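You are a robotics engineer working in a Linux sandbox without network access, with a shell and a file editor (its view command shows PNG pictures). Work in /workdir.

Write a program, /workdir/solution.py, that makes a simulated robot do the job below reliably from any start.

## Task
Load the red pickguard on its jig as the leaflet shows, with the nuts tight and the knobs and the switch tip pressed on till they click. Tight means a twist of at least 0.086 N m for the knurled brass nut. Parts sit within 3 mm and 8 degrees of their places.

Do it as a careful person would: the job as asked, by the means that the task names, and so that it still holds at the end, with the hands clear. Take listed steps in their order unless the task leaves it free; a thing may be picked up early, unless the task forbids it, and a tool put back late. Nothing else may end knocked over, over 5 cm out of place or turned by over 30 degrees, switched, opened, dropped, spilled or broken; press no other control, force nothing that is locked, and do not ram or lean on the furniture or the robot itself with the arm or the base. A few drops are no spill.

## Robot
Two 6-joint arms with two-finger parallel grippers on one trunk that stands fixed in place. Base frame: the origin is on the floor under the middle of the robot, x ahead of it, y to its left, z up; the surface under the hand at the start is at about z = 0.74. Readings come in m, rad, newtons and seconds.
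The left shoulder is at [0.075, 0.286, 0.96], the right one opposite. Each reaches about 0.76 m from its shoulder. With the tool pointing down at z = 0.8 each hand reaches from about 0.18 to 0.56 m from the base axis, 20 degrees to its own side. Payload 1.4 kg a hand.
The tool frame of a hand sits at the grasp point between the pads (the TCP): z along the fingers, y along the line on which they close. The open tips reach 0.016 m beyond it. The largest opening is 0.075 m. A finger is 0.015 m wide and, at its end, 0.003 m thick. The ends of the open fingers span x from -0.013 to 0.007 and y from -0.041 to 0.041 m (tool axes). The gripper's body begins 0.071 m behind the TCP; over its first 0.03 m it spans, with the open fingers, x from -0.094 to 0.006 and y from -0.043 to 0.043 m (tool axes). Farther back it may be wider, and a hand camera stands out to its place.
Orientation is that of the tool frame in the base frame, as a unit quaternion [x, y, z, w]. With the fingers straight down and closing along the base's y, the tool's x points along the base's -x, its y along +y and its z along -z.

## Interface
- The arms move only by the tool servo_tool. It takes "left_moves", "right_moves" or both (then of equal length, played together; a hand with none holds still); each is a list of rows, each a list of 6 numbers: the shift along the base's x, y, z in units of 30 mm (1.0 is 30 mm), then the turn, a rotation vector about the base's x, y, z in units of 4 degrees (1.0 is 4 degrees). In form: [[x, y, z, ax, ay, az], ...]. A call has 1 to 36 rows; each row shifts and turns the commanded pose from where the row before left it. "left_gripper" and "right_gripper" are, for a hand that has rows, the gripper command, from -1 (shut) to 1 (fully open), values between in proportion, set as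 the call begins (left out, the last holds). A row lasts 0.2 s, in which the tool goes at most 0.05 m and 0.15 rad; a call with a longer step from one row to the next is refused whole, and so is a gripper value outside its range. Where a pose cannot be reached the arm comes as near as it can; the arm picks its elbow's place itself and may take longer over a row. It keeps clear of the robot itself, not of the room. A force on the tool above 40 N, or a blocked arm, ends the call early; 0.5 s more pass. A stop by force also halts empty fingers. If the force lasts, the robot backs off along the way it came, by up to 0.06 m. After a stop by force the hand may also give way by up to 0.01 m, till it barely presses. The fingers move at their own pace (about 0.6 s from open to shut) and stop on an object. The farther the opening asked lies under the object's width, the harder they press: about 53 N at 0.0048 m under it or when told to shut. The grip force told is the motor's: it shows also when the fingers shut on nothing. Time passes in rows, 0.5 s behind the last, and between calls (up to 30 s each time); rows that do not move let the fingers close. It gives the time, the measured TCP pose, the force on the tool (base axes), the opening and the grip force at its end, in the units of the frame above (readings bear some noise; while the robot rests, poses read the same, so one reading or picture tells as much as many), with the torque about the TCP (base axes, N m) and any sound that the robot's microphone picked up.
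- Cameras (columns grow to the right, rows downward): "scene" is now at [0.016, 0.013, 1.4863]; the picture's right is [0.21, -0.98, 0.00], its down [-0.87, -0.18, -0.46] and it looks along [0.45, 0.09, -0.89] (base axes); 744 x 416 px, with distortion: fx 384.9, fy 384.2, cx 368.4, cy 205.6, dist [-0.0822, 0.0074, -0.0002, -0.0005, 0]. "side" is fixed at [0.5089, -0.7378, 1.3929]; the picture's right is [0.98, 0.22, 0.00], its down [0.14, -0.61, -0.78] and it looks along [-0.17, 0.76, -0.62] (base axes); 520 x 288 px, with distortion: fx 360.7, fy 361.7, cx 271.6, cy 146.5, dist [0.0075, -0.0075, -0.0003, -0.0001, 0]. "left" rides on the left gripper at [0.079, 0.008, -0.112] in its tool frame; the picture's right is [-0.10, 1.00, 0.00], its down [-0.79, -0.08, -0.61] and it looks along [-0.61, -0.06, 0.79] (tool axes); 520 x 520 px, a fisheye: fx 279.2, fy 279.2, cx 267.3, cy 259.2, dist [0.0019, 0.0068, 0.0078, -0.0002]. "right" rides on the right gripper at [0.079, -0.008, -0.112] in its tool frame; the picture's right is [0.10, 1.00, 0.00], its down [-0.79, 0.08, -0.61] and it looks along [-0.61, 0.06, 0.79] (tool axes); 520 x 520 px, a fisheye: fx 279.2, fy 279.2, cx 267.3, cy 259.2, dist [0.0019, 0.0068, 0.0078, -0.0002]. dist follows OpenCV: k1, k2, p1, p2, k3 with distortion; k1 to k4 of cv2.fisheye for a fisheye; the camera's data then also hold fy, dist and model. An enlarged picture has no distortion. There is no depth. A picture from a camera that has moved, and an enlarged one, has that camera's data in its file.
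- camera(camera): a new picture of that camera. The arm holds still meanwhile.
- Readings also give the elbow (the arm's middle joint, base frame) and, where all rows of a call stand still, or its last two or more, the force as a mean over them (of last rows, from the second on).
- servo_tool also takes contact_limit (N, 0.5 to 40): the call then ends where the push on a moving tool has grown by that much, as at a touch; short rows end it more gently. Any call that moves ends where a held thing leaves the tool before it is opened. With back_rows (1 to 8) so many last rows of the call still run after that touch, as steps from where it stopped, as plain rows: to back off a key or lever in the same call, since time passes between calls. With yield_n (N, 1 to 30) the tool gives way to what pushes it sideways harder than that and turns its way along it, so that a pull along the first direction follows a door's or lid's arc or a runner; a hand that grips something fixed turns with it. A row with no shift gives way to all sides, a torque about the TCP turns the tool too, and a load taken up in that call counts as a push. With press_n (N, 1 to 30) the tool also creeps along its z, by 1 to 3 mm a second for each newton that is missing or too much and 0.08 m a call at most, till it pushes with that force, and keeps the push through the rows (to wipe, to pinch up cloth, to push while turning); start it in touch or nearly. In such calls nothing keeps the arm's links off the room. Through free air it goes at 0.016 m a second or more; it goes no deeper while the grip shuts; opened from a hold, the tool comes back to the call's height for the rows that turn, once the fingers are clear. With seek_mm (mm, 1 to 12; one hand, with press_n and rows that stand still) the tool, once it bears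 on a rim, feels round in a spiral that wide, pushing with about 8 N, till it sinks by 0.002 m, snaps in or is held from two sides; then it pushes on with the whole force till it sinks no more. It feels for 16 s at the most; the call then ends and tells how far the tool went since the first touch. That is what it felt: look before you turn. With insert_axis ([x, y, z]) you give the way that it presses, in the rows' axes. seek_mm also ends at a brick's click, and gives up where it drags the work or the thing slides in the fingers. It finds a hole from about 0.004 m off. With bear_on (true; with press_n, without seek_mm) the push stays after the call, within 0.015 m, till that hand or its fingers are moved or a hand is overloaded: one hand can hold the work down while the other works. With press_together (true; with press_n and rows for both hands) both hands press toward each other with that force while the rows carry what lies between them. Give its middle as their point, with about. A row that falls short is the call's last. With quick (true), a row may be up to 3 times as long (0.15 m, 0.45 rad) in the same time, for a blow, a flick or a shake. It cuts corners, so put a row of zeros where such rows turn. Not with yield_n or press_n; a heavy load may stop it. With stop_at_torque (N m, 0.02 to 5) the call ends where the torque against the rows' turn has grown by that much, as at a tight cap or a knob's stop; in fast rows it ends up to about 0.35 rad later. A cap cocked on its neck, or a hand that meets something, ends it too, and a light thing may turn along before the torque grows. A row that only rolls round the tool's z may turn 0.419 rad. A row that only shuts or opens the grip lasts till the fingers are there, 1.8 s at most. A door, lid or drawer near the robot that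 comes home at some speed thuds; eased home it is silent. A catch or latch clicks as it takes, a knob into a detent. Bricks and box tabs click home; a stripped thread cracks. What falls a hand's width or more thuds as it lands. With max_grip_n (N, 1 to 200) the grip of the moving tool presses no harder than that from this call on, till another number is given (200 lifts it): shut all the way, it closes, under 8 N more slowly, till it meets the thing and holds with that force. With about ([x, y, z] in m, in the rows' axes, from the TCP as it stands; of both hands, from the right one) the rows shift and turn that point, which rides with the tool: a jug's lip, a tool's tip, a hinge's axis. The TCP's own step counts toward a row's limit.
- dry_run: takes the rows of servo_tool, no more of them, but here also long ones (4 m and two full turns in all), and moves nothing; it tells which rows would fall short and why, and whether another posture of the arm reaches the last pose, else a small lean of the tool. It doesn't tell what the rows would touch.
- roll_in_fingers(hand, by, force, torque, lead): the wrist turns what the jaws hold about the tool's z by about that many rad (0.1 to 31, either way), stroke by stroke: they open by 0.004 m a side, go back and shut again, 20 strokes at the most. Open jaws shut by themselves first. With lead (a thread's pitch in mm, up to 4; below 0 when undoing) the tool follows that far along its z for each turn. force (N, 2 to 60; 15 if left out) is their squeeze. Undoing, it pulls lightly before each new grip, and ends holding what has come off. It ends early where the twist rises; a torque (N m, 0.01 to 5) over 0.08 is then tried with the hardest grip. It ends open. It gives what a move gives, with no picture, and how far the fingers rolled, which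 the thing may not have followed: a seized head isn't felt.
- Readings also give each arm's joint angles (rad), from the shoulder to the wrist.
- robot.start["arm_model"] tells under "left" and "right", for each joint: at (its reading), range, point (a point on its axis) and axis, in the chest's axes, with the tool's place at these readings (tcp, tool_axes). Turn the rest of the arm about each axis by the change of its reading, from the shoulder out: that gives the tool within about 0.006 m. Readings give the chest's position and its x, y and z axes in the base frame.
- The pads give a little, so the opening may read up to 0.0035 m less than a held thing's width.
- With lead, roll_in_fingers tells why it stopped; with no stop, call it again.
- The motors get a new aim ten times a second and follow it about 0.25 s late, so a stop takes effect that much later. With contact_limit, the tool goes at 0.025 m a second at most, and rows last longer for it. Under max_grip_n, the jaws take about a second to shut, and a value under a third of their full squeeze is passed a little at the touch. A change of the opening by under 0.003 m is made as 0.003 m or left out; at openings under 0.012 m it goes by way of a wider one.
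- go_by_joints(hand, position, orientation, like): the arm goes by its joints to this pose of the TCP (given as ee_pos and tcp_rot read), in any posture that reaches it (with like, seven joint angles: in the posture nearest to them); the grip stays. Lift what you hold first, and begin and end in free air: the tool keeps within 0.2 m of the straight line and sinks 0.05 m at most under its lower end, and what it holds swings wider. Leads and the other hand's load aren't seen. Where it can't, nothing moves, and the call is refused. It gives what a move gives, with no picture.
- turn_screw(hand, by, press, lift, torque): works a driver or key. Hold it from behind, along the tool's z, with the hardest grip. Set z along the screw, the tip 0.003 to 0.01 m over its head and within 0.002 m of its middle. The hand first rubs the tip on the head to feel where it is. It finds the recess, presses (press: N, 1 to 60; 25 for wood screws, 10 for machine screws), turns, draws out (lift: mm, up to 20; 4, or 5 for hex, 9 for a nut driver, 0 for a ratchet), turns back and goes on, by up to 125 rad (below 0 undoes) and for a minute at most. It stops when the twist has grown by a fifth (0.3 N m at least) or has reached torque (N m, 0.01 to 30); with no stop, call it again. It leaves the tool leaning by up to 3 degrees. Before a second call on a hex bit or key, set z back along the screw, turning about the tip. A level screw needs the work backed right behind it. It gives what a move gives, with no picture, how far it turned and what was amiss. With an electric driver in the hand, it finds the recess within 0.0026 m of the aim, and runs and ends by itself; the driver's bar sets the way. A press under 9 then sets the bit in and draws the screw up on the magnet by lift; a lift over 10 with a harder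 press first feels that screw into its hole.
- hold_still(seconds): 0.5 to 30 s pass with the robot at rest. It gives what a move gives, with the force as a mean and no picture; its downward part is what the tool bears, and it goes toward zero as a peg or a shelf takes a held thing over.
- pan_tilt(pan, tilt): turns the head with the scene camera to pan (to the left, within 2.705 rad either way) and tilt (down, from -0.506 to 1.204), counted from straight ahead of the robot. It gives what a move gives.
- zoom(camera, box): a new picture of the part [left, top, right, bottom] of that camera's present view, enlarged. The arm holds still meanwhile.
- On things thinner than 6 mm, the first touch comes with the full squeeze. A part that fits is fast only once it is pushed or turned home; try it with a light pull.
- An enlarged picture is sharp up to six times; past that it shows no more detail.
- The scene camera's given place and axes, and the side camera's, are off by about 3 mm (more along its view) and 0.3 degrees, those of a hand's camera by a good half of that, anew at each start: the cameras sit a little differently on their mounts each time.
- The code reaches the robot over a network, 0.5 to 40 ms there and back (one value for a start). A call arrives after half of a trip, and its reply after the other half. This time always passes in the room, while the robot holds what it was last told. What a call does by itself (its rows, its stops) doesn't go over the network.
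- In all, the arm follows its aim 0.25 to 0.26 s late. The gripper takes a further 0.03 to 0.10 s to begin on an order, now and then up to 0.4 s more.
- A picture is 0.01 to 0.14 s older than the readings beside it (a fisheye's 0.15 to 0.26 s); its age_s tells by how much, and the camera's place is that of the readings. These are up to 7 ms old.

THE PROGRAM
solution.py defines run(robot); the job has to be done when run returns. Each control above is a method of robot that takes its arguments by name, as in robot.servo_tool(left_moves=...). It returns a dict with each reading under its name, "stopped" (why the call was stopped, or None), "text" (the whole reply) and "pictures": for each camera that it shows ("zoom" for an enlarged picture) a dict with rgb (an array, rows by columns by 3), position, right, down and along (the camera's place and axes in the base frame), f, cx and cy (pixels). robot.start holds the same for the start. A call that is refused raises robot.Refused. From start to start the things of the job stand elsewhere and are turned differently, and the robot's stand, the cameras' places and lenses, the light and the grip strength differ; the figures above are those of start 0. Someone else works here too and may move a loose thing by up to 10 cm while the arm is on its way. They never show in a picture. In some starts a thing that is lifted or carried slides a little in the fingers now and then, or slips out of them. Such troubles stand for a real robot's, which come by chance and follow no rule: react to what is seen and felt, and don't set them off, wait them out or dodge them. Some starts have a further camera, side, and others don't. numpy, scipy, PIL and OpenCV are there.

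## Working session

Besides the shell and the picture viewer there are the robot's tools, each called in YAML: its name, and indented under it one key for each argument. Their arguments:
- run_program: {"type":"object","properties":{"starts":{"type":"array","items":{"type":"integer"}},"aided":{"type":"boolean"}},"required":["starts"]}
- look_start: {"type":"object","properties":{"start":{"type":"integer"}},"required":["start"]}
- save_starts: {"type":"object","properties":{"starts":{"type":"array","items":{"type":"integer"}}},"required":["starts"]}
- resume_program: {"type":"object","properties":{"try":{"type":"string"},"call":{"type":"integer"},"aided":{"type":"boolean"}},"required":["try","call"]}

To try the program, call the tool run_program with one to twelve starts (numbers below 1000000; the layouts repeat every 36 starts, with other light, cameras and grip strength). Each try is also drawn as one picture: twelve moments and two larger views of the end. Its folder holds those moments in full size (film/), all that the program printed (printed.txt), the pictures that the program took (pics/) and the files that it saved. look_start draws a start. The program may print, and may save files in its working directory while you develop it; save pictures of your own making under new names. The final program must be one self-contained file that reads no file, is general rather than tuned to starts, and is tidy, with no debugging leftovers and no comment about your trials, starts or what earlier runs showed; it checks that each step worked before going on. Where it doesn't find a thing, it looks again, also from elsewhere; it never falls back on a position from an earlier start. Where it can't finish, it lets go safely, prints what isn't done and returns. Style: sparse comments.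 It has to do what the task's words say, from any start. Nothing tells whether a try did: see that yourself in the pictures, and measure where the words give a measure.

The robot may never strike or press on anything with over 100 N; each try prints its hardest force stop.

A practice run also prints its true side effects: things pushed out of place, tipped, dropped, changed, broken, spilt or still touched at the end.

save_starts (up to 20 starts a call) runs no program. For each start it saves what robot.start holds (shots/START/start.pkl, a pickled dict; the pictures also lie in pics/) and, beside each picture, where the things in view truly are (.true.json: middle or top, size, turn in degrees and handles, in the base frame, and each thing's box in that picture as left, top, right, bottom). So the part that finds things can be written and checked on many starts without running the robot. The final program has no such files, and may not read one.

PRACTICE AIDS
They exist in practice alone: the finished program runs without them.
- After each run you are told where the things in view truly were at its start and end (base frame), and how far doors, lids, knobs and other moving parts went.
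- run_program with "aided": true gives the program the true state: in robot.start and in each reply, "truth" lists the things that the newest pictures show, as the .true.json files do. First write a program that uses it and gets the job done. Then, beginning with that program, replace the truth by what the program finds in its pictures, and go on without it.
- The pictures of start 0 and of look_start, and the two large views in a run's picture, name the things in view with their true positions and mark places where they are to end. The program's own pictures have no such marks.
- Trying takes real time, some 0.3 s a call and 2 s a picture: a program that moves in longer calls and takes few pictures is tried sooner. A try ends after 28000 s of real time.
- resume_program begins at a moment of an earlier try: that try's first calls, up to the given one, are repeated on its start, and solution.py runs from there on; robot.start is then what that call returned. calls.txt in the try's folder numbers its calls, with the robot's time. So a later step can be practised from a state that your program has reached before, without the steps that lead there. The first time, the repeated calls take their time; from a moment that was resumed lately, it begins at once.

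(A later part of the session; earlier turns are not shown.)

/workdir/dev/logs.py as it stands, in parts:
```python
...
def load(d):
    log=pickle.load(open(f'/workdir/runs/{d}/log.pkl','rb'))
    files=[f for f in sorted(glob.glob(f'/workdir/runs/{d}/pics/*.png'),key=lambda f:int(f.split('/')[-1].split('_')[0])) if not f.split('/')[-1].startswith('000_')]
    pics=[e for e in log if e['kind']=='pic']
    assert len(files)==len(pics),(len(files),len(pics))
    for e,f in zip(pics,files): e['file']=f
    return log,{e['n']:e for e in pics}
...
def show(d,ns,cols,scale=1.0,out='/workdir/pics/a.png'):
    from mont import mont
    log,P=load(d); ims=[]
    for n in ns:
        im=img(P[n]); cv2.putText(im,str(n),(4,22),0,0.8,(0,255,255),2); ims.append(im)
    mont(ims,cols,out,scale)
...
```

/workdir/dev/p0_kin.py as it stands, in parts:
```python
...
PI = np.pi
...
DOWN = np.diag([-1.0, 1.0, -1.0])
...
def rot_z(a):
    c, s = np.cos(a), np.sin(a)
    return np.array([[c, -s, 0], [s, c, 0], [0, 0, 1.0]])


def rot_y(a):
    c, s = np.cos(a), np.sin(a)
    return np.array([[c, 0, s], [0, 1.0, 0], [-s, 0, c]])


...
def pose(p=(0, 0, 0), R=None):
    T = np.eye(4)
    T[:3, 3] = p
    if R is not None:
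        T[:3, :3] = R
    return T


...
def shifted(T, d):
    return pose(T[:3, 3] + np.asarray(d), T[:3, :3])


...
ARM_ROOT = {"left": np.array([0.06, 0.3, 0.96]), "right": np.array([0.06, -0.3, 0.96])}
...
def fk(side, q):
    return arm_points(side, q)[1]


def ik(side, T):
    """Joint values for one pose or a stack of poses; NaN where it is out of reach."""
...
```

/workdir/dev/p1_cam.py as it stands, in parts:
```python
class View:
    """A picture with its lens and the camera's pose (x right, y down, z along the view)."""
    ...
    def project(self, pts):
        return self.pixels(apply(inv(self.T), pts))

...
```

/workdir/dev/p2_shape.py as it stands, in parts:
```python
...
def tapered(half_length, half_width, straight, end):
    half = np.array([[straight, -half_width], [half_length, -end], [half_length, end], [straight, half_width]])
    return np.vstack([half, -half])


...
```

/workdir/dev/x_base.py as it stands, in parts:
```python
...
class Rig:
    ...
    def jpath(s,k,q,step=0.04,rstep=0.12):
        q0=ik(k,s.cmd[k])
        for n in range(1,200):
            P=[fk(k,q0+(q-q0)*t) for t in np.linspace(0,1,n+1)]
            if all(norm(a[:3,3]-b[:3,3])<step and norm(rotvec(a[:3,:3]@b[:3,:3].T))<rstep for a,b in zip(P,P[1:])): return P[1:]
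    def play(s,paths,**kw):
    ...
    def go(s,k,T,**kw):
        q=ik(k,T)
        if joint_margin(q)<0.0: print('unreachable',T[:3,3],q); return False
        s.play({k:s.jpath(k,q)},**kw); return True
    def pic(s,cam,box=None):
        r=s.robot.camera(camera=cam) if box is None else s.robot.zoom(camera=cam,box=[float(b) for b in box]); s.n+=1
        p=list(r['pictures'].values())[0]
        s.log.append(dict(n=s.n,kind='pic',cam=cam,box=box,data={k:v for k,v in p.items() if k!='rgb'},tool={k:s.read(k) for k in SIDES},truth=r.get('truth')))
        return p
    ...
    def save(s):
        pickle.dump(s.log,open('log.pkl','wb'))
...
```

```bash
cd /workdir/dev
cat > x5.py <<'EOF'
PARK={'left':np.array([1.9,0.2,1.55,1.39,0,0]),'right':np.array([-1.9,0.2,1.55,1.39,0,0])}
def run(robot):
    g=Rig(robot)
    tr={t['name'].split()[-1]:np.array(t['centre']) for t in robot.start['truth']}
    g.play({'right':g.jpath('right',PARK['right'])})
    k='left'
    def look(c,az,yaw,ly,h,half=45):
        R=rot_z(az+yaw)@rot_y(ly)@DOWN
        T=pose(c-R[:,2]*h+[0,0,0.03]+R[:,0]*0.015,R)
        if g.go(k,T):
            v=View(g.pic(k)); u=v.project(c); g.pic(k,[u[0]-half,u[1]-half,u[0]+half,u[1]+half]); print(g.n,c)
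    for c in (np.array([0.345,0.292,0.765]),np.array([0.327,0.207,0.745])):
        az=np.arctan2(*(c-ARM_ROOT[k])[[1,0]])
        for yaw,ly in ((0,0),(0.2,-0.6),(1.0,-0.6),(-0.9,-0.6),(-1.6,-0.4),(1.6,-0.4)): look(c,az,yaw,ly,0.045,55)
    T=pose((0.42,0.1,0.83),rot_z(-0.4)@rot_y(-0.3)@DOWN)
    g.go(k,shifted(g.cmd[k],[0,0,0.05])); g.go(k,T)
    for gr in (-1,-0.5):
        g.play({k:[T]*4},left_gripper=gr); g.pic(k,[210,170,330,290]); print('fingers',g.n)
    q0=ik(k,T); g.mark=len(g.log)
    def at(dq,pad=0): g.play({k:[fk(k,q0+np.array(d)*0.001*np.ones(6)) for d in dq]}); g.log[-1]['dq']=dq
    for d in list(range(0,24,1))+list(range(24,-24,-2))+list(range(-24,1,3)): at([d])
    for rep in range(2):
      for off in (0,2,4,1,0):
        at([off+a for a in (16,-14,12,-10,8,-6,4,0)])
    for amp in (6,8,10,12,14,16,18,-6,-8,-10,-12,-14,-16,-18): at([amp,0])
    for sg in (1,-1):
        for n in (4,8):
            for rep in range(3):
                at([sg*-20*(1-i/n) for i in range(n+1)])
    g.play({k:g.jpath(k,PARK[k])})
    k='right'; c=np.array([0.365,-0.205,0.75]); az=np.arctan2(*(c-ARM_ROOT[k])[[1,0]])
    g.play({k:g.jpath(k,np.array([0,0.2,1.55,1.2,0,0]))})
    for yaw,ly in ((0,0),(1.0,-0.6),(-1.3,-0.6)): look(c,az,yaw,ly,0.06,110)
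    g.save()
EOF
cat p0_kin.py p1_cam.py x_base.py x5.py > ../solution.py
```

```text
(no output)
```

run_program:
  starts: [15]
  aided: true

```text
start 15: the program ran to its end; ended at 172 s after 147 calls; force stops 0; side effects: none; picture: runs/009_start15/film.png
truly, at the start (base frame, m): red pickguard middle [0.525, 0.278, 0.763], turned -92.0 degrees; bare single coil middle [0.658, -0.178, 0.749], turned -87.0 degrees; cream coil cover middle [0.719, -0.333, 0.749], turned 75.0 degrees; new potentiometer middle [0.324, 0.095, 0.758], turned 129.0 degrees; bare single coil middle [0.557, -0.151, 0.749], turned -88.0 degrees; cream coil cover middle [0.618, -0.312, 0.749], turned 44.0 degrees; new potentiometer middle [0.506, -0.191, 0.758], turned 31.0 degrees; bare single coil middle [0.425, -0.14, 0.749], turned -112.0 degrees; cream coil cover middle [0.607, -0.219, 0.749], turned -73.0 degrees; new potentiometer middle [0.325, -0.039, 0.758], turned 24.0 degrees; green blade switch middle [0.345, 0.292, 0.763], turned -73.0 degrees; knurled brass nut middle [0.543, -0.285, 0.742], turned -150.0 degrees; chrome dome knob middle [0.428, -0.239, 0.749], turned -170.0 degrees; knurled brass nut middle [0.444, -0.285, 0.742], turned 19.0 degrees; chrome dome knob middle [0.347, -0.338, 0.749], turned 77.0 degrees; knurled brass nut middle [0.319, -0.236, 0.742], turned -50.0 degrees
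truly, at the end (base frame, m): red pickguard middle [0.525, 0.278, 0.763], turned -92.0 degrees; bare single coil middle [0.658, -0.178, 0.749], turned -87.0 degrees; cream coil cover middle [0.719, -0.333, 0.749], turned 75.0 degrees; new potentiometer middle [0.324, 0.095, 0.758], turned 129.0 degrees; bare single coil middle [0.557, -0.151, 0.749], turned -88.0 degrees; cream coil cover middle [0.618, -0.312, 0.749], turned 44.0 degrees; new potentiometer middle [0.506, -0.191, 0.758], turned 31.0 degrees; bare single coil middle [0.425, -0.14, 0.749], turned -112.0 degrees; cream coil cover middle [0.607, -0.219, 0.749], turned -73.0 degrees; new potentiometer middle [0.325, -0.039, 0.758], turned 24.0 degrees; green blade switch middle [0.345, 0.292, 0.763], turned -73.0 degrees; knurled brass nut middle [0.543, -0.285, 0.742], turned -150.0 degrees; chrome dome knob middle [0.428, -0.239, 0.749], turned -170.0 degrees; knurled brass nut middle [0.444, -0.285, 0.742], turned 19.0 degrees; chrome dome knob middle [0.347, -0.338, 0.749], turned 77.0 degrees; knurled brass nut middle [0.319, -0.236, 0.742], turned -50.0 degrees
4 [0.345 0.292 0.765]
7 [0.345 0.292 0.765]
10 [0.345 0.292 0.765]
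13 [0.345 0.292 0.765]
16 [0.345 0.292 0.765]
19 [0.345 0.292 0.765]
22 [0.327 0.207 0.745]
23 left hand out of reach, approached as far as the arm can row 6 (row 6: the arm would meet the robot's body; short by 0.006 m and 0.105 rad)
25 [0.327 0.207 0.745]
28 [0.327 0.207 0.745]
31 [0.327 0.207 0.745]
34 [0.327 0.207 0.745]
37 [0.327 0.207 0.745]
fingers 41
fingers 43
141 [ 0.365 -0.205  0.75 ]
144 [ 0.365 -0.205  0.75 ]
147 [ 0.365 -0.205  0.75 ]
```

```bash
cd /workdir/dev; python3 -c "
from logs import *
np.set_printoptions(precision=1,suppress=True,linewidth=220)
log,P=load('009_start15')
ns=[n for n in P if P[n]['box']]
show('009_start15',ns[:12],4,0.75); show('009_start15',ns[12:],5,0.6,'../pics/b.png')
E=[e for e in log if 'dq' in e]; q0=ik('left',E[0]['cmd']['left'])
for i,e in enumerate(E):
    j=np.array(e['r']['left_joint angles'])[[0,1,3,4,5,6]]*[-1,1,1,1,1,1]-[0,0,0,0,PI/2,0]
    print(e['dq'] if len(e['dq'])<3 else (e['dq'][0],len(e['dq']),e['dq'][-1]),((j-q0)*1000).round().astype(int),end=' | ' if i%3<2 else '\n')
"
```

```text
[0] [   5  116 -205  201   -4  -46] | [1] [   6  116 -205  201   -4  -46] | [2] [   8  116 -202  201   -4  -45]
[3] [   5  114 -202  201   -1  -46] | [4] [   5  114 -198  201   -1  -46] | [5] [   8  120 -203  215   -1  -41]
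[6] [   6  120 -202  213   -1  -41] | [7] [   6  120 -202  211   -1  -41] | [8] [   8  120 -193  206   -1  -41]
[9] [   8  120 -193  209    1  -38] | [10] [  10  120 -193  208    1  -38] | [11] [  10  123 -193  215    1  -36]
[12] [  12  123 -193  215    1  -36] | [13] [  12  125 -193  215    1  -34] | [14] [  12  125 -189  213    3  -34]
[15] [  13  125 -188  213    3  -34] | [16] [  17  128 -186  218    1  -34] | [17] [  17  128 -186  218    3  -34]
[18] [  17  128 -186  218    3  -34] | [19] [  19  128 -184  218    3  -29] | [20] [  19  128 -182  216   11  -27]
[21] [  20  134 -182  222   10  -27] | [22] [  20  134 -182  222   10  -27] | [23] [  20  137 -181  227   11  -27]
[24] [  22  137 -181  229   11  -27] | [22] [  22  137 -181  229   10  -27] | [20] [  20  137 -182  223   11  -27]
[18] [  20  137 -184  225   11  -27] | [16] [  19  137 -188  222   11  -27] | [14] [  19  137 -188  216    6  -32]
[12] [  17  139 -198  223    8  -31] | [10] [  17  137 -196  216    6  -34] | [8] [  15  137 -196  216    6  -34]
[6] [  12  137 -198  211    6  -34] | [4] [   8  137 -198  211    6  -36] | [2] [   8  137 -198  209    1  -43]
[0] [   5  137 -207  211    1  -43] | [-2] [   5  135 -210  211   -4  -43] | [-4] [   3  128 -207  197   -4  -50]
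[-6] [  -1  130 -209  201   -4  -50] | [-8] [  -1  128 -210  201   -8  -50] | [-10] [  -2  123 -209  195   -8  -55]
[-12] [  -4  123 -217  199  -11  -57] | [-14] [  -8  123 -221  199  -15  -62] | [-16] [  -9  118 -221  192  -15  -60]
[-18] [ -11  118 -224  194  -18  -62] | [-20] [ -16  113 -226  188  -18  -67] | [-22] [ -18  111 -228  190  -18  -67]
[-24] [ -20  111 -230  190  -23  -67] | [-21] [ -18  109 -228  185  -23  -67] | [-18] [ -16  111 -228  192  -23  -69]
[-15] [ -15  109 -226  192  -22  -66] | [-12] [ -13  109 -221  192  -18  -64] | [-9] [ -11  111 -221  199  -16  -62]
[-6] [  -8  109 -216  199  -15  -57] | [-3] [  -4  111 -209  199  -13  -55] | [0] [  -1  109 -207  201  -13  -52]
(16, 8, 0) [   5  118 -198  202   -4  -48] | (18, 8, 2) [   6  123 -205  213   -1  -46] | (20, 8, 4) [   6  125 -202  208    1  -41]
(17, 8, 1) [  -1  120 -198  208   -1  -43] | (16, 8, 0) [   3  120 -207  211   -1  -48] | (16, 8, 0) [   1  120 -205  206   -3  -43]
(18, 8, 2) [   1  121 -202  208    1  -45] | (20, 8, 4) [   6  127 -203  216    1  -41] | (17, 8, 1) [   3  123 -203  209    1  -43]
(16, 8, 0) [  -2  120 -205  213    1  -43] | [6, 0] [   1  120 -202  211   -1  -46] | [8, 0] [  -1  118 -200  204    3  -43]
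[10, 0] [   1  118 -198  206    1  -41] | [12, 0] [   3  120 -196  206    1  -41] | [14, 0] [   3  120 -196  209    3  -43]
[16, 0] [   5  118 -200  213    1  -43] | [18, 0] [   5  120 -196  213    4  -39] | [-6, 0] [   1  120 -203  206   -1  -43]
[-8, 0] [  -1  120 -205  206   -1  -46] | [-10, 0] [   3  120 -205  206   -4  -48] | [-12, 0] [  -1  120 -209  208   -1  -48]
[-14, 0] [  -2  120 -205  206   -3  -48] | [-16, 0] [  -1  118 -207  209   -3  -48] | [-18, 0] [  -2  114 -207  206   -4  -50]
(-20.0, 5, -0.0) [  -2  113 -209  206  -10  -52] | (-20.0, 5, -0.0) [  -2  113 -207  202   -8  -50] | (-20.0, 5, -0.0) [  -2  114 -210  208   -8  -52]
(-20.0, 9, -0.0) [  -1  113 -207  206   -6  -48] | (-20.0, 9, -0.0) [   3  113 -209  206  -10  -53] | (-20.0, 9, -0.0) [   3  113 -210  209   -6  -52]
(20.0, 5, 0.0) [  10  125 -203  216   -1  -43] | (20.0, 5, 0.0) [   6  127 -195  213    4  -41] | (20.0, 5, 0.0) [   6  127 -196  213    3  -41]
(20.0, 9, 0.0) [   6  127 -203  218    3  -45] | (20.0, 9, 0.0) [  10  127 -198  213    1  -46] | (20.0, 9, 0.0) [   8  127 -203  215    1  -45]
```

View /workdir/pics/a.png

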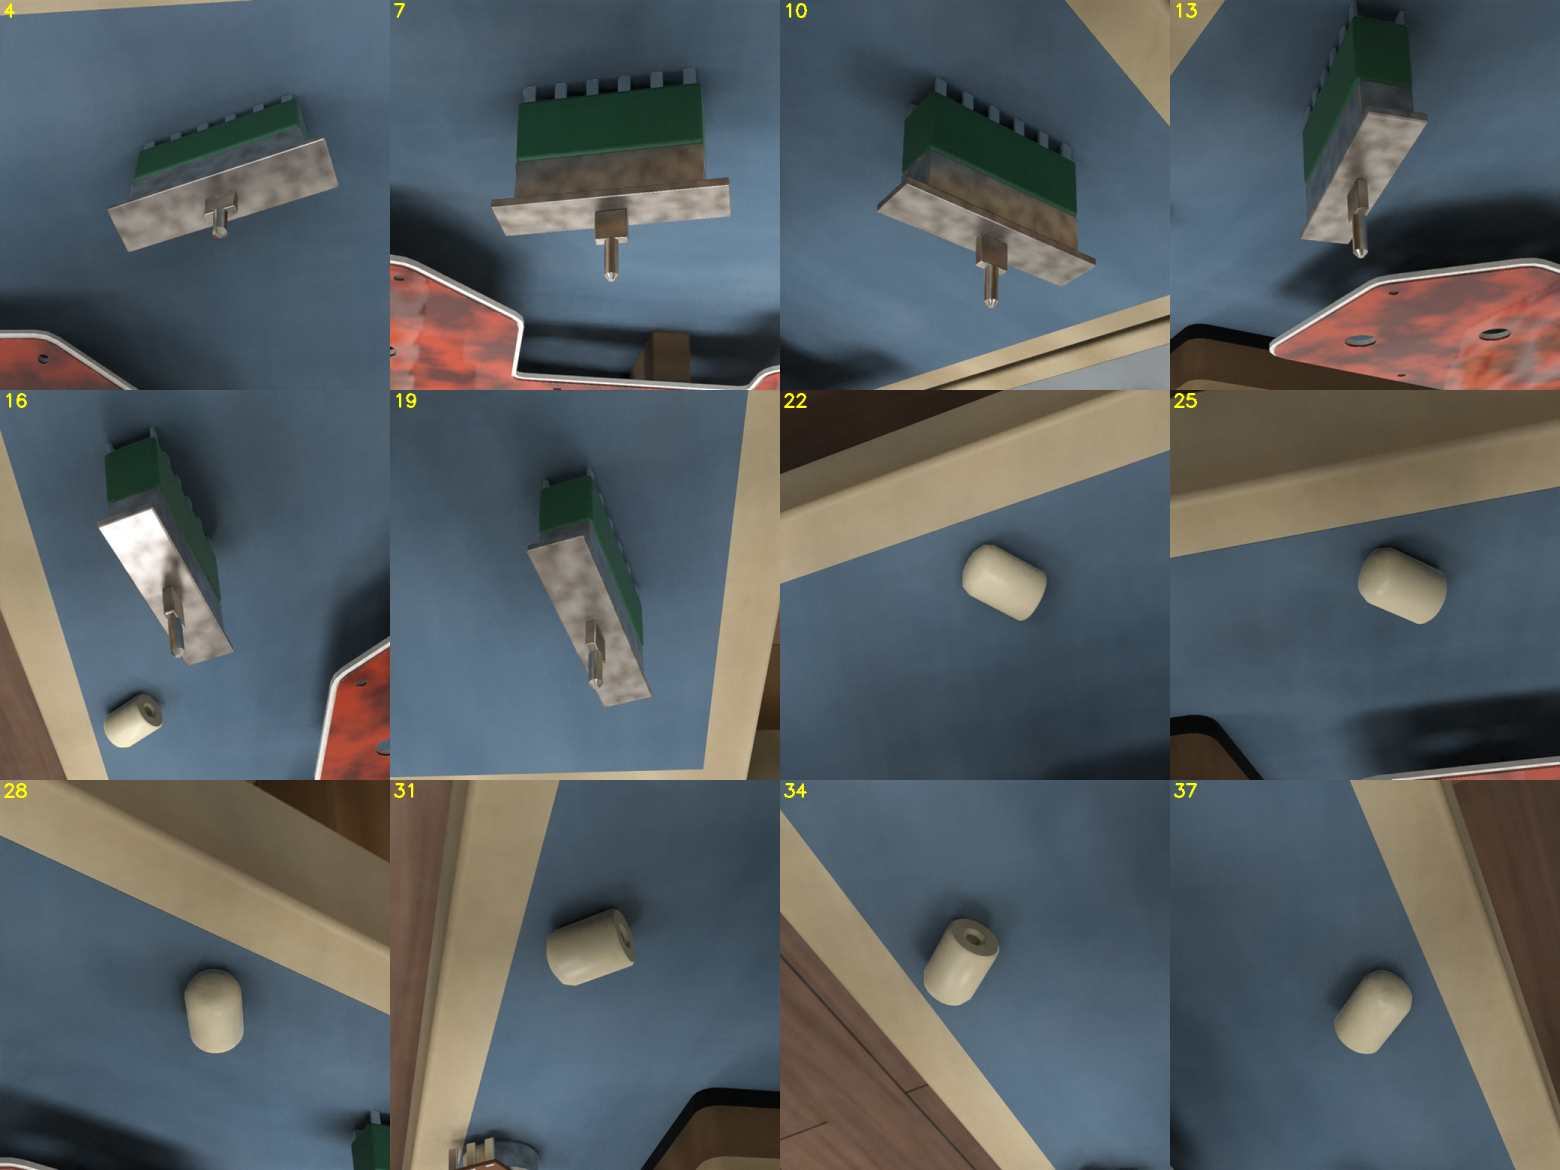

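View /workdir/pics/b.png

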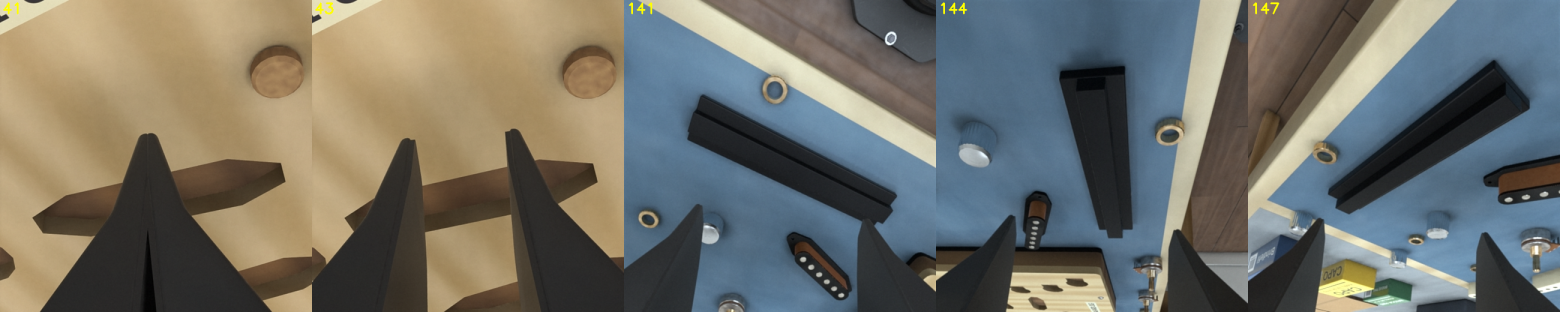

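```bash
cd /workdir; ls; ls dev runs; wc -l dev/*.py
```

```text
dev
pics
runs
shots
solution.py
start0
dev:
arm.pkl
armfit.py
armfit2.py
ba.pkl
ba_jig.py
kin0.py
logs.py
mont.py
p0_kin.py
p1_cam.py
p2_shape.py
p3_fit.py
t_kin.py
x1.py
x2.py
x3.py
x4.py
x5.py
x_base.py

runs:
002_start1
003_start0
004_start0
005_start0
005_start12
005_start6
006_start6
007_start0
007_start1
007_start15
007_start17
007_start2
007_start5
007_start6
007_start9
008_start1
008_start13
008_start6
009_start15
   36 dev/armfit.py
   27 dev/armfit2.py
   76 dev/ba_jig.py
   24 dev/kin0.py
   32 dev/logs.py
   19 dev/mont.py
  119 dev/p0_kin.py
   49 dev/p1_cam.py
   73 dev/p2_shape.py
  117 dev/p3_fit.py
   11 dev/t_kin.py
   16 dev/x1.py
   35 dev/x2.py
   22 dev/x3.py
   41 dev/x4.py
   34 dev/x5.py
   42 dev/x_base.py
  773 total
```

```bash
cd /workdir/dev; cat p0_kin.py p1_cam.py p2_shape.py p3_fit.py
```

```text
from collections import namedtuple

import numpy as np
import cv2
from scipy.spatial import ConvexHull
from scipy.spatial.transform import Rotation

PI = np.pi
SIDES = ("left", "right")
DOWN = np.diag([-1.0, 1.0, -1.0])


def rot(v):
    return Rotation.from_rotvec(np.array(v, float)).as_matrix()


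def rotvec(R):
    return Rotation.from_matrix(R).as_rotvec()


def rot_z(a):
    c, s = np.cos(a), np.sin(a)
    return np.array([[c, -s, 0], [s, c, 0], [0, 0, 1.0]])


def rot_y(a):
    c, s = np.cos(a), np.sin(a)
    return np.array([[c, 0, s], [0, 1.0, 0], [-s, 0, c]])


def rot_x(a):
    c, s = np.cos(a), np.sin(a)
    return np.array([[1.0, 0, 0], [0, c, -s], [0, s, c]])


def pose(p=(0, 0, 0), R=None):
    T = np.eye(4)
    T[:3, 3] = p
    if R is not None:
        T[:3, :3] = R
    return T


def flat_pose(x, y, z, yaw):
    return pose((x, y, z), rot_z(yaw))


def inv(T):
    return pose(-T[:3, :3].T @ T[:3, 3], T[:3, :3].T)


def apply(T, pts):
    return np.asarray(pts) @ T[:3, :3].T + T[:3, 3]


def shifted(T, d):
    return pose(T[:3, 3] + np.asarray(d), T[:3, :3])


def yaw_of(T):
    return np.arctan2(T[1, 0], T[0, 0])


def wrap(a, period=2 * PI):
    return (a + period / 2) % period - period / 2


def norm(v):
    return float(np.linalg.norm(v))


# Joint values used here: base yaw, shoulder, elbow, wrist pitch, wrist lean, wrist roll.
JOINT_LOW = np.array([-2.55, -1.535, 0.035, -1.535, -1.535, -2.059])
JOINT_HIGH = np.array([2.55, 2.059, 3.054, 1.535, 1.535, 2.059])
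UPPER, FORE, FORE_BEND = 0.264, np.hypot(0.245, 0.06), np.arctan2(0.06, 0.245)
WRIST_DROP, WRIST_IN_TOOL = 0.074, np.array([-0.044, 0.0, -0.1663])
ARM_ROOT = {"left": np.array([0.06, 0.3, 0.96]), "right": np.array([0.06, -0.3, 0.96])}


def arm_points(side, q):
    """Shoulder, elbow, wrist pitch joint and wrist centre, and the tool's pose."""
    Z = rot_z(q[0])
    bend, pitch = q[1] + q[2] - PI / 2 - FORE_BEND, q[1] + q[2] + q[3] - PI
    shoulder = ARM_ROOT[side] + Z @ [0.02, 0, 0]
    elbow = shoulder + Z @ [UPPER * np.sin(q[1]), 0, UPPER * np.cos(q[1])]
    knuckle = elbow + Z @ [FORE * np.cos(bend), 0, -FORE * np.sin(bend)]
    wrist = knuckle + Z @ rot_y(pitch) @ [0, 0, -WRIST_DROP]
    R = Z @ rot_y(pitch) @ rot_x(q[4]) @ rot_z(q[5]) @ DOWN
    return np.array([shoulder, elbow, knuckle, wrist]), pose(wrist - R @ WRIST_IN_TOOL, R)


def fk(side, q):
    return arm_points(side, q)[1]


def ik(side, T):
    """Joint values for one pose or a stack of poses; NaN where it is out of reach."""
    R = T[..., :3, :3]
    w = T[..., :3, 3] + R @ WRIST_IN_TOOL - ARM_ROOT[side]
    q1 = np.arctan2(w[..., 1], w[..., 0])
    c, s = np.cos(q1)[..., None], np.sin(q1)[..., None]
    M = R @ DOWN
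    m0, m1, m2 = c * M[..., 0, :] + s * M[..., 1, :], c * M[..., 1, :] - s * M[..., 0, :], M[..., 2, :]
    pitch = np.arctan2(m0[..., 2], m2[..., 2])
    q5 = np.arcsin(np.clip(-m1[..., 2], -1, 1))
    q6 = np.arctan2(m1[..., 0], m1[..., 1])
    r = np.hypot(w[..., 0], w[..., 1]) - 0.02 + WRIST_DROP * np.sin(pitch)
    h = w[..., 2] + WRIST_DROP * np.cos(pitch)
    with np.errstate(invalid="ignore"):
        bend = np.arccos((r * r + h * h - UPPER ** 2 - FORE ** 2) / (2 * UPPER * FORE))
    q2 = np.arctan2(r, h) - np.arctan2(FORE * np.sin(bend), UPPER + FORE * np.cos(bend))
    q3 = bend + FORE_BEND
    return np.stack([q1, q2, q3, pitch + PI - q2 - q3, q5, q6], -1)


def joint_margin(q):
    """Distance to the nearest joint stop or to the stretched elbow; -1 where out of reach."""
    m = np.minimum(q - JOINT_LOW, JOINT_HIGH - q).min(-1)
    return np.nan_to_num(np.minimum(m, 0.5 * (q[..., 2] - FORE_BEND - 0.2)), nan=-1.0)


class View:
    """A picture with its lens and the camera's pose (x right, y down, z along the view)."""

    def __init__(self, data):
        self.rgb = np.ascontiguousarray(data["rgb"])
        self.h, self.w = self.rgb.shape[:2]
        axes = np.array([data["right"], data["down"], data["along"]], float).T
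        self.T = pose(data["position"], Rotation.from_matrix(axes).as_matrix())
        self.f = np.array([data["f"], data.get("fy", data["f"])], float)
        self.c = np.array([data["cx"], data["cy"]], float)
        self.model = data.get("model")
        self.dist = np.array(data.get("dist", np.zeros(5)), float)

    def pixels(self, pts):
        """Pixels of points given in the camera's own axes."""
        k = self.dist
        if self.model == "fisheye":
            r = np.maximum(np.hypot(pts[..., 0], pts[..., 1]), 1e-9)
            t = np.arctan2(r, pts[..., 2])
            t2 = t * t
            xy = pts[..., :2] * (t * (1 + t2 * (k[0] + t2 * (k[1] + t2 * (k[2] + t2 * k[3])))) / r)[..., None]
        else:
            xy = pts[..., :2] / np.maximum(pts[..., 2:], 1e-3)
            if self.model:
                r2 = np.minimum((xy * xy).sum(-1, keepdims=True), 3.0)
                xy = xy * (1 + r2 * (k[0] + r2 * k[1]))
        return xy * self.f + self.c

    def project(self, pts):
        return self.pixels(apply(inv(self.T), pts))

    def inside(self, uv, border=0):
        return ((uv[..., 0] >= border) & (uv[..., 0] <= self.w - 1 - border)
                & (uv[..., 1] >= border) & (uv[..., 1] <= self.h - 1 - border))

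    def on_plane(self, uv, z):
        """Where the rays of these pixels of an enlarged picture meet a level plane."""
        xy = (np.asarray(uv, float) - self.c) / self.f
        rays = np.concatenate([xy, np.ones_like(xy[..., :1])], -1) @ self.T[:3, :3].T
        return self.T[:3, 3] + rays * ((z - self.T[2, 3]) / rays[..., 2:])

    def sample(self, uv, image=None):
        uv = np.asarray(uv, np.float32)
        grid = uv if uv.ndim == 3 else uv[None]
        out = cv2.remap(self.rgb if image is None else image, grid[..., 0], grid[..., 1],
                        cv2.INTER_LINEAR, borderMode=cv2.BORDER_REPLICATE)
        return out if uv.ndim == 3 else out[0]


MM = 0.001


def ring(r, n=24, centre=(0, 0), start=0.0):
    a = start + np.arange(n) * 2 * PI / n
    return np.c_[centre[0] + r * np.cos(a), centre[1] + r * np.sin(a)]


def rectangle(x0, x1, y0, y1):
    return np.array([[x0, y0], [x1, y0], [x1, y1], [x0, y1]], float)


def stadium(length, width, n=10):
    a = np.linspace(-PI / 2, PI / 2, n + 1)
    end = np.c_[(length - width) / 2 + width / 2 * np.cos(a), width / 2 * np.sin(a)]
    return np.vstack([end, -end])


def tapered(half_length, half_width, straight, end):
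    half = np.array([[straight, -half_width], [half_length, -end], [half_length, end], [straight, half_width]])
    return np.vstack([half, -half])


def placed(outline, x, y, degrees=0.0):
    return outline @ rot_z(np.radians(degrees))[:2, :2].T + [x, y]


def edge_samples(outline, z, step, polarity=0, closed=True, trim=0.0):
    """Rows of position, direction and contrast along an anticlockwise outline given in mm.

    Polarity is +1 where the inside is the brighter side, -1 where it is the darker, else 0."""
    pts = np.c_[outline, np.full(len(outline), z)] if outline.shape[1] == 2 else outline
    rows = []
    for a, b in zip(pts, np.roll(pts, -1, 0) if closed else pts[1:]):
        length = norm(b - a)
        along, cut = (b - a) / length, min(trim, 0.3 * length)
        n = max(1, int(round((length - 2 * cut) / step)))
        for s in cut + (np.arange(n) + 0.5) / n * (length - 2 * cut):
            rows.append(np.r_[(a + along * s) * MM, along, polarity])
    return np.array(rows)


class Solid:
    """A convex body as the planes round it."""

    def __init__(self, normals, offsets):
        self.normals, self.offsets = normals, offsets

    def moved(self, T):
        normals = self.normals @ T[:3, :3].T
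        return Solid(normals, self.offsets + normals @ T[:3, 3])

    def distance(self, pts):
        return (pts @ self.normals.T - self.offsets).max(-1)

    def hides(self, eye, pts, grow=-0.00005):
        ray = eye - pts
        depth = self.offsets + grow - pts @ self.normals.T
        speed = ray @ self.normals.T
        speed[np.abs(speed) < 1e-12] = 1e-12
        t = depth / speed
        return np.maximum(np.where(speed < 0, t, 0).max(1), 0) < np.minimum(np.where(speed > 0, t, 1).min(1), 1)


def hull(pts):
    planes = np.unique(ConvexHull(np.array(pts, float) * MM).equations.round(7), axis=0)
    return Solid(planes[:, :3], -planes[:, 3])


def prism(outline, z0, z1):
    return hull([[x, y, z] for x, y in outline for z in (z0, z1)])


def tones(view, blur):
    """Smoothed brightness and two colour differences, on a scale where equal ratios count alike."""
    cache = view.__dict__.setdefault("tones", {})
    if blur not in cache:
        image = np.log(cv2.GaussianBlur(view.rgb.astype(np.float32), (0, 0), blur) + 25)
        mix = np.array([[0.33, 0.42, 0.25], [0.8, 0, -0.8], [0.5, -1.0, 0.5]], np.float32)
        cache[blur] = cv2.transform(image, mix)
    return cache[blur]


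def image_edges(view, C, samples):
    """Pixels and inward image normals of edge samples whose frame lies at C in the camera's."""
    uv = view.pixels(apply(C, samples[:, :3]))
    along = view.pixels(apply(C, samples[:, :3] + 1e-4 * samples[:, 3:6])) - uv
    along /= np.maximum(np.linalg.norm(along, axis=1, keepdims=True), 1e-9)
    return uv, np.c_[along[:, 1], -along[:, 0]]


def contrast(gradient, polarity):
    plain = np.sqrt((gradient ** 2).sum(-1))
    return np.where(polarity == 0, plain, np.maximum(gradient[..., 0] * polarity, 0))


def find_edges(view, uv, normal, polarity, reach):
    """How far along each normal the best edge lies, and its strength from 0 to 1."""
    step = max(1.0, reach / 10)
    blur = 0.7 if step < 1.3 else 1.5 if step < 2.6 else 3.0
    offsets = np.arange(-np.ceil(reach / step) - 2, np.ceil(reach / step) + 3) * step
    line = uv[:, None] + normal[:, None] * offsets[:, None]
    side = normal[:, None, ::-1] * [1.2, -1.2] * step
    profile = sum(view.sample(line + k * side, tones(view, blur)) for k in (-1, 0, 1)) / 3
    response = contrast(profile[:, 2:] - profile[:, :-2], polarity[:, None])
    left, middle, right = response[:, :-2], response[:, 1:-1], response[:, 2:]
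    strength = middle / (middle + 0.08)
    merit = strength * np.exp(-0.7 * (offsets[2:-2] / reach) ** 2) * ((middle >= left) & (middle > right))
    rows, best = np.arange(len(uv)), merit.argmax(1)
    a, b, c = left[rows, best], middle[rows, best], right[rows, best]
    fraction = np.clip(0.5 * (a - c) / np.minimum(a - 2 * b + c, -1e-6), -0.5, 0.5)
    return offsets[2:-2][best] + fraction * step, strength[rows, best] * (merit[rows, best] > 0)


def nudge(x):
    return pose(x[:3], rot(x[3:]))


def difference(A, B):
    """The small motion, in A's axes, that leads from A to B."""
    D = inv(A) @ B
    return np.r_[D[:3, 3], rotvec(D[:3, :3])]


Fit = namedtuple("Fit", "pose support count info")


def fit_pose(views, edges, start, prior, sigma, reaches=(10, 6, 4, 2.5, 2.5), scatter=3.0):
    """Moves a pose till its edges lie on those in the pictures, held near prior by sigma.

    edges(view, pose) gives the samples that can be seen; sigma is in the prior's axes."""
    T = start
    stiffness = np.diag(1 / np.array(sigma, float) ** 2) if np.ndim(sigma) == 1 else sigma
    support, count, info = 0.0, 0, np.zeros((6, 6))
    for reach in reaches:
        found = []
        for view in views:
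            samples = edges(view, T)
            uv, normal = image_edges(view, inv(view.T) @ T, samples)
            keep = view.inside(uv, 3)
            if keep.sum() > 3:
                samples, uv, normal = samples[keep], uv[keep], normal[keep]
                offset, strength = find_edges(view, uv, normal, samples[:, 6], reach)
                C = inv(view.T) @ T
                slopes = [((view.pixels(apply(C @ nudge(d), samples[:, :3])) - uv) * normal).sum(1) / 1e-5
                          for d in np.eye(6) * 1e-5]
                found.append(np.column_stack([offset, strength] + slopes))
        if not found:
            break
        found = np.vstack(found)
        offset, strength, J = found[:, 0], found[:, 1], found[:, 2:]
        pull, x = difference(T, prior), np.zeros(6)
        for width in reach * np.array([1.0, 0.6, 0.4, 0.3, 0.25, 0.25]):
            weight = strength ** 2 / (1 + ((offset - J @ x) / width) ** 2) ** 2 / (scatter * reach * 0.15) ** 2
            info = (J * weight[:, None]).T @ J
            x = np.linalg.solve(info + stiffness, J.T @ (weight * offset) + stiffness @ pull)
        T = T @ nudge(x)
        support, count = float(np.mean(strength * np.exp(-0.5 * (offset - J @ x) ** 2))), len(found)
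    return Fit(T, support, count, info)


def edge_maps(view, cell):
    """Coarse maps of edge strength for 16 directions: unsigned ones, then signed ones."""
    cache = view.__dict__.setdefault("maps", {})
    if cell not in cache:
        small = cv2.resize(tones(view, 0.7), None, fx=1 / cell, fy=1 / cell, interpolation=cv2.INTER_AREA)
        gx, gy = (cv2.Sobel(small, cv2.CV_32F, *d, scale=0.25) for d in ((1, 0), (0, 1)))
        along = [gx * np.cos(a) + gy * np.sin(a) for a in np.arange(16) * PI / 8]
        plain = [np.sqrt((g ** 2).sum(-1)) for g in along[:8]]
        maps = [plain[i] - 0.7 * plain[(i + 4) % 8] for i in range(8)] * 2
        maps += [g[..., 0] - 0.7 * np.abs(along[(i + 4) % 16][..., 0]) for i, g in enumerate(along)]
        maps = np.maximum(np.array(maps, np.float32), 0)
        cache[cell] = maps / (maps + 0.1)
    return cache[cell]


def shift_scores(view, T, samples, cell, span):
    """How well the edges match when their image is shifted by up to span cells."""
    uv, normal = image_edges(view, inv(view.T) @ T, samples)
    maps = edge_maps(view, cell)
    layer = np.round(np.arctan2(normal[:, 1], normal[:, 0]) * 8 / PI + 8 * (samples[:, 6] < 0)).astype(int) % 16
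    layer += 16 * (samples[:, 6] != 0)
    total, size = np.zeros((2 * span + 1,) * 2, np.float32), 2 * span + 1
    for k, (u, v) in zip(layer, np.round((uv + 0.5) / cell - 0.5).astype(int) - span):
        u0, v0 = max(u, 0), max(v, 0)
        patch = maps[k, v0:max(v + size, 0), u0:max(u + size, 0)]
        total[v0 - v:v0 - v + patch.shape[0], u0 - u:u0 - u + patch.shape[1]] += patch
    return total / max(len(samples), 1)
```

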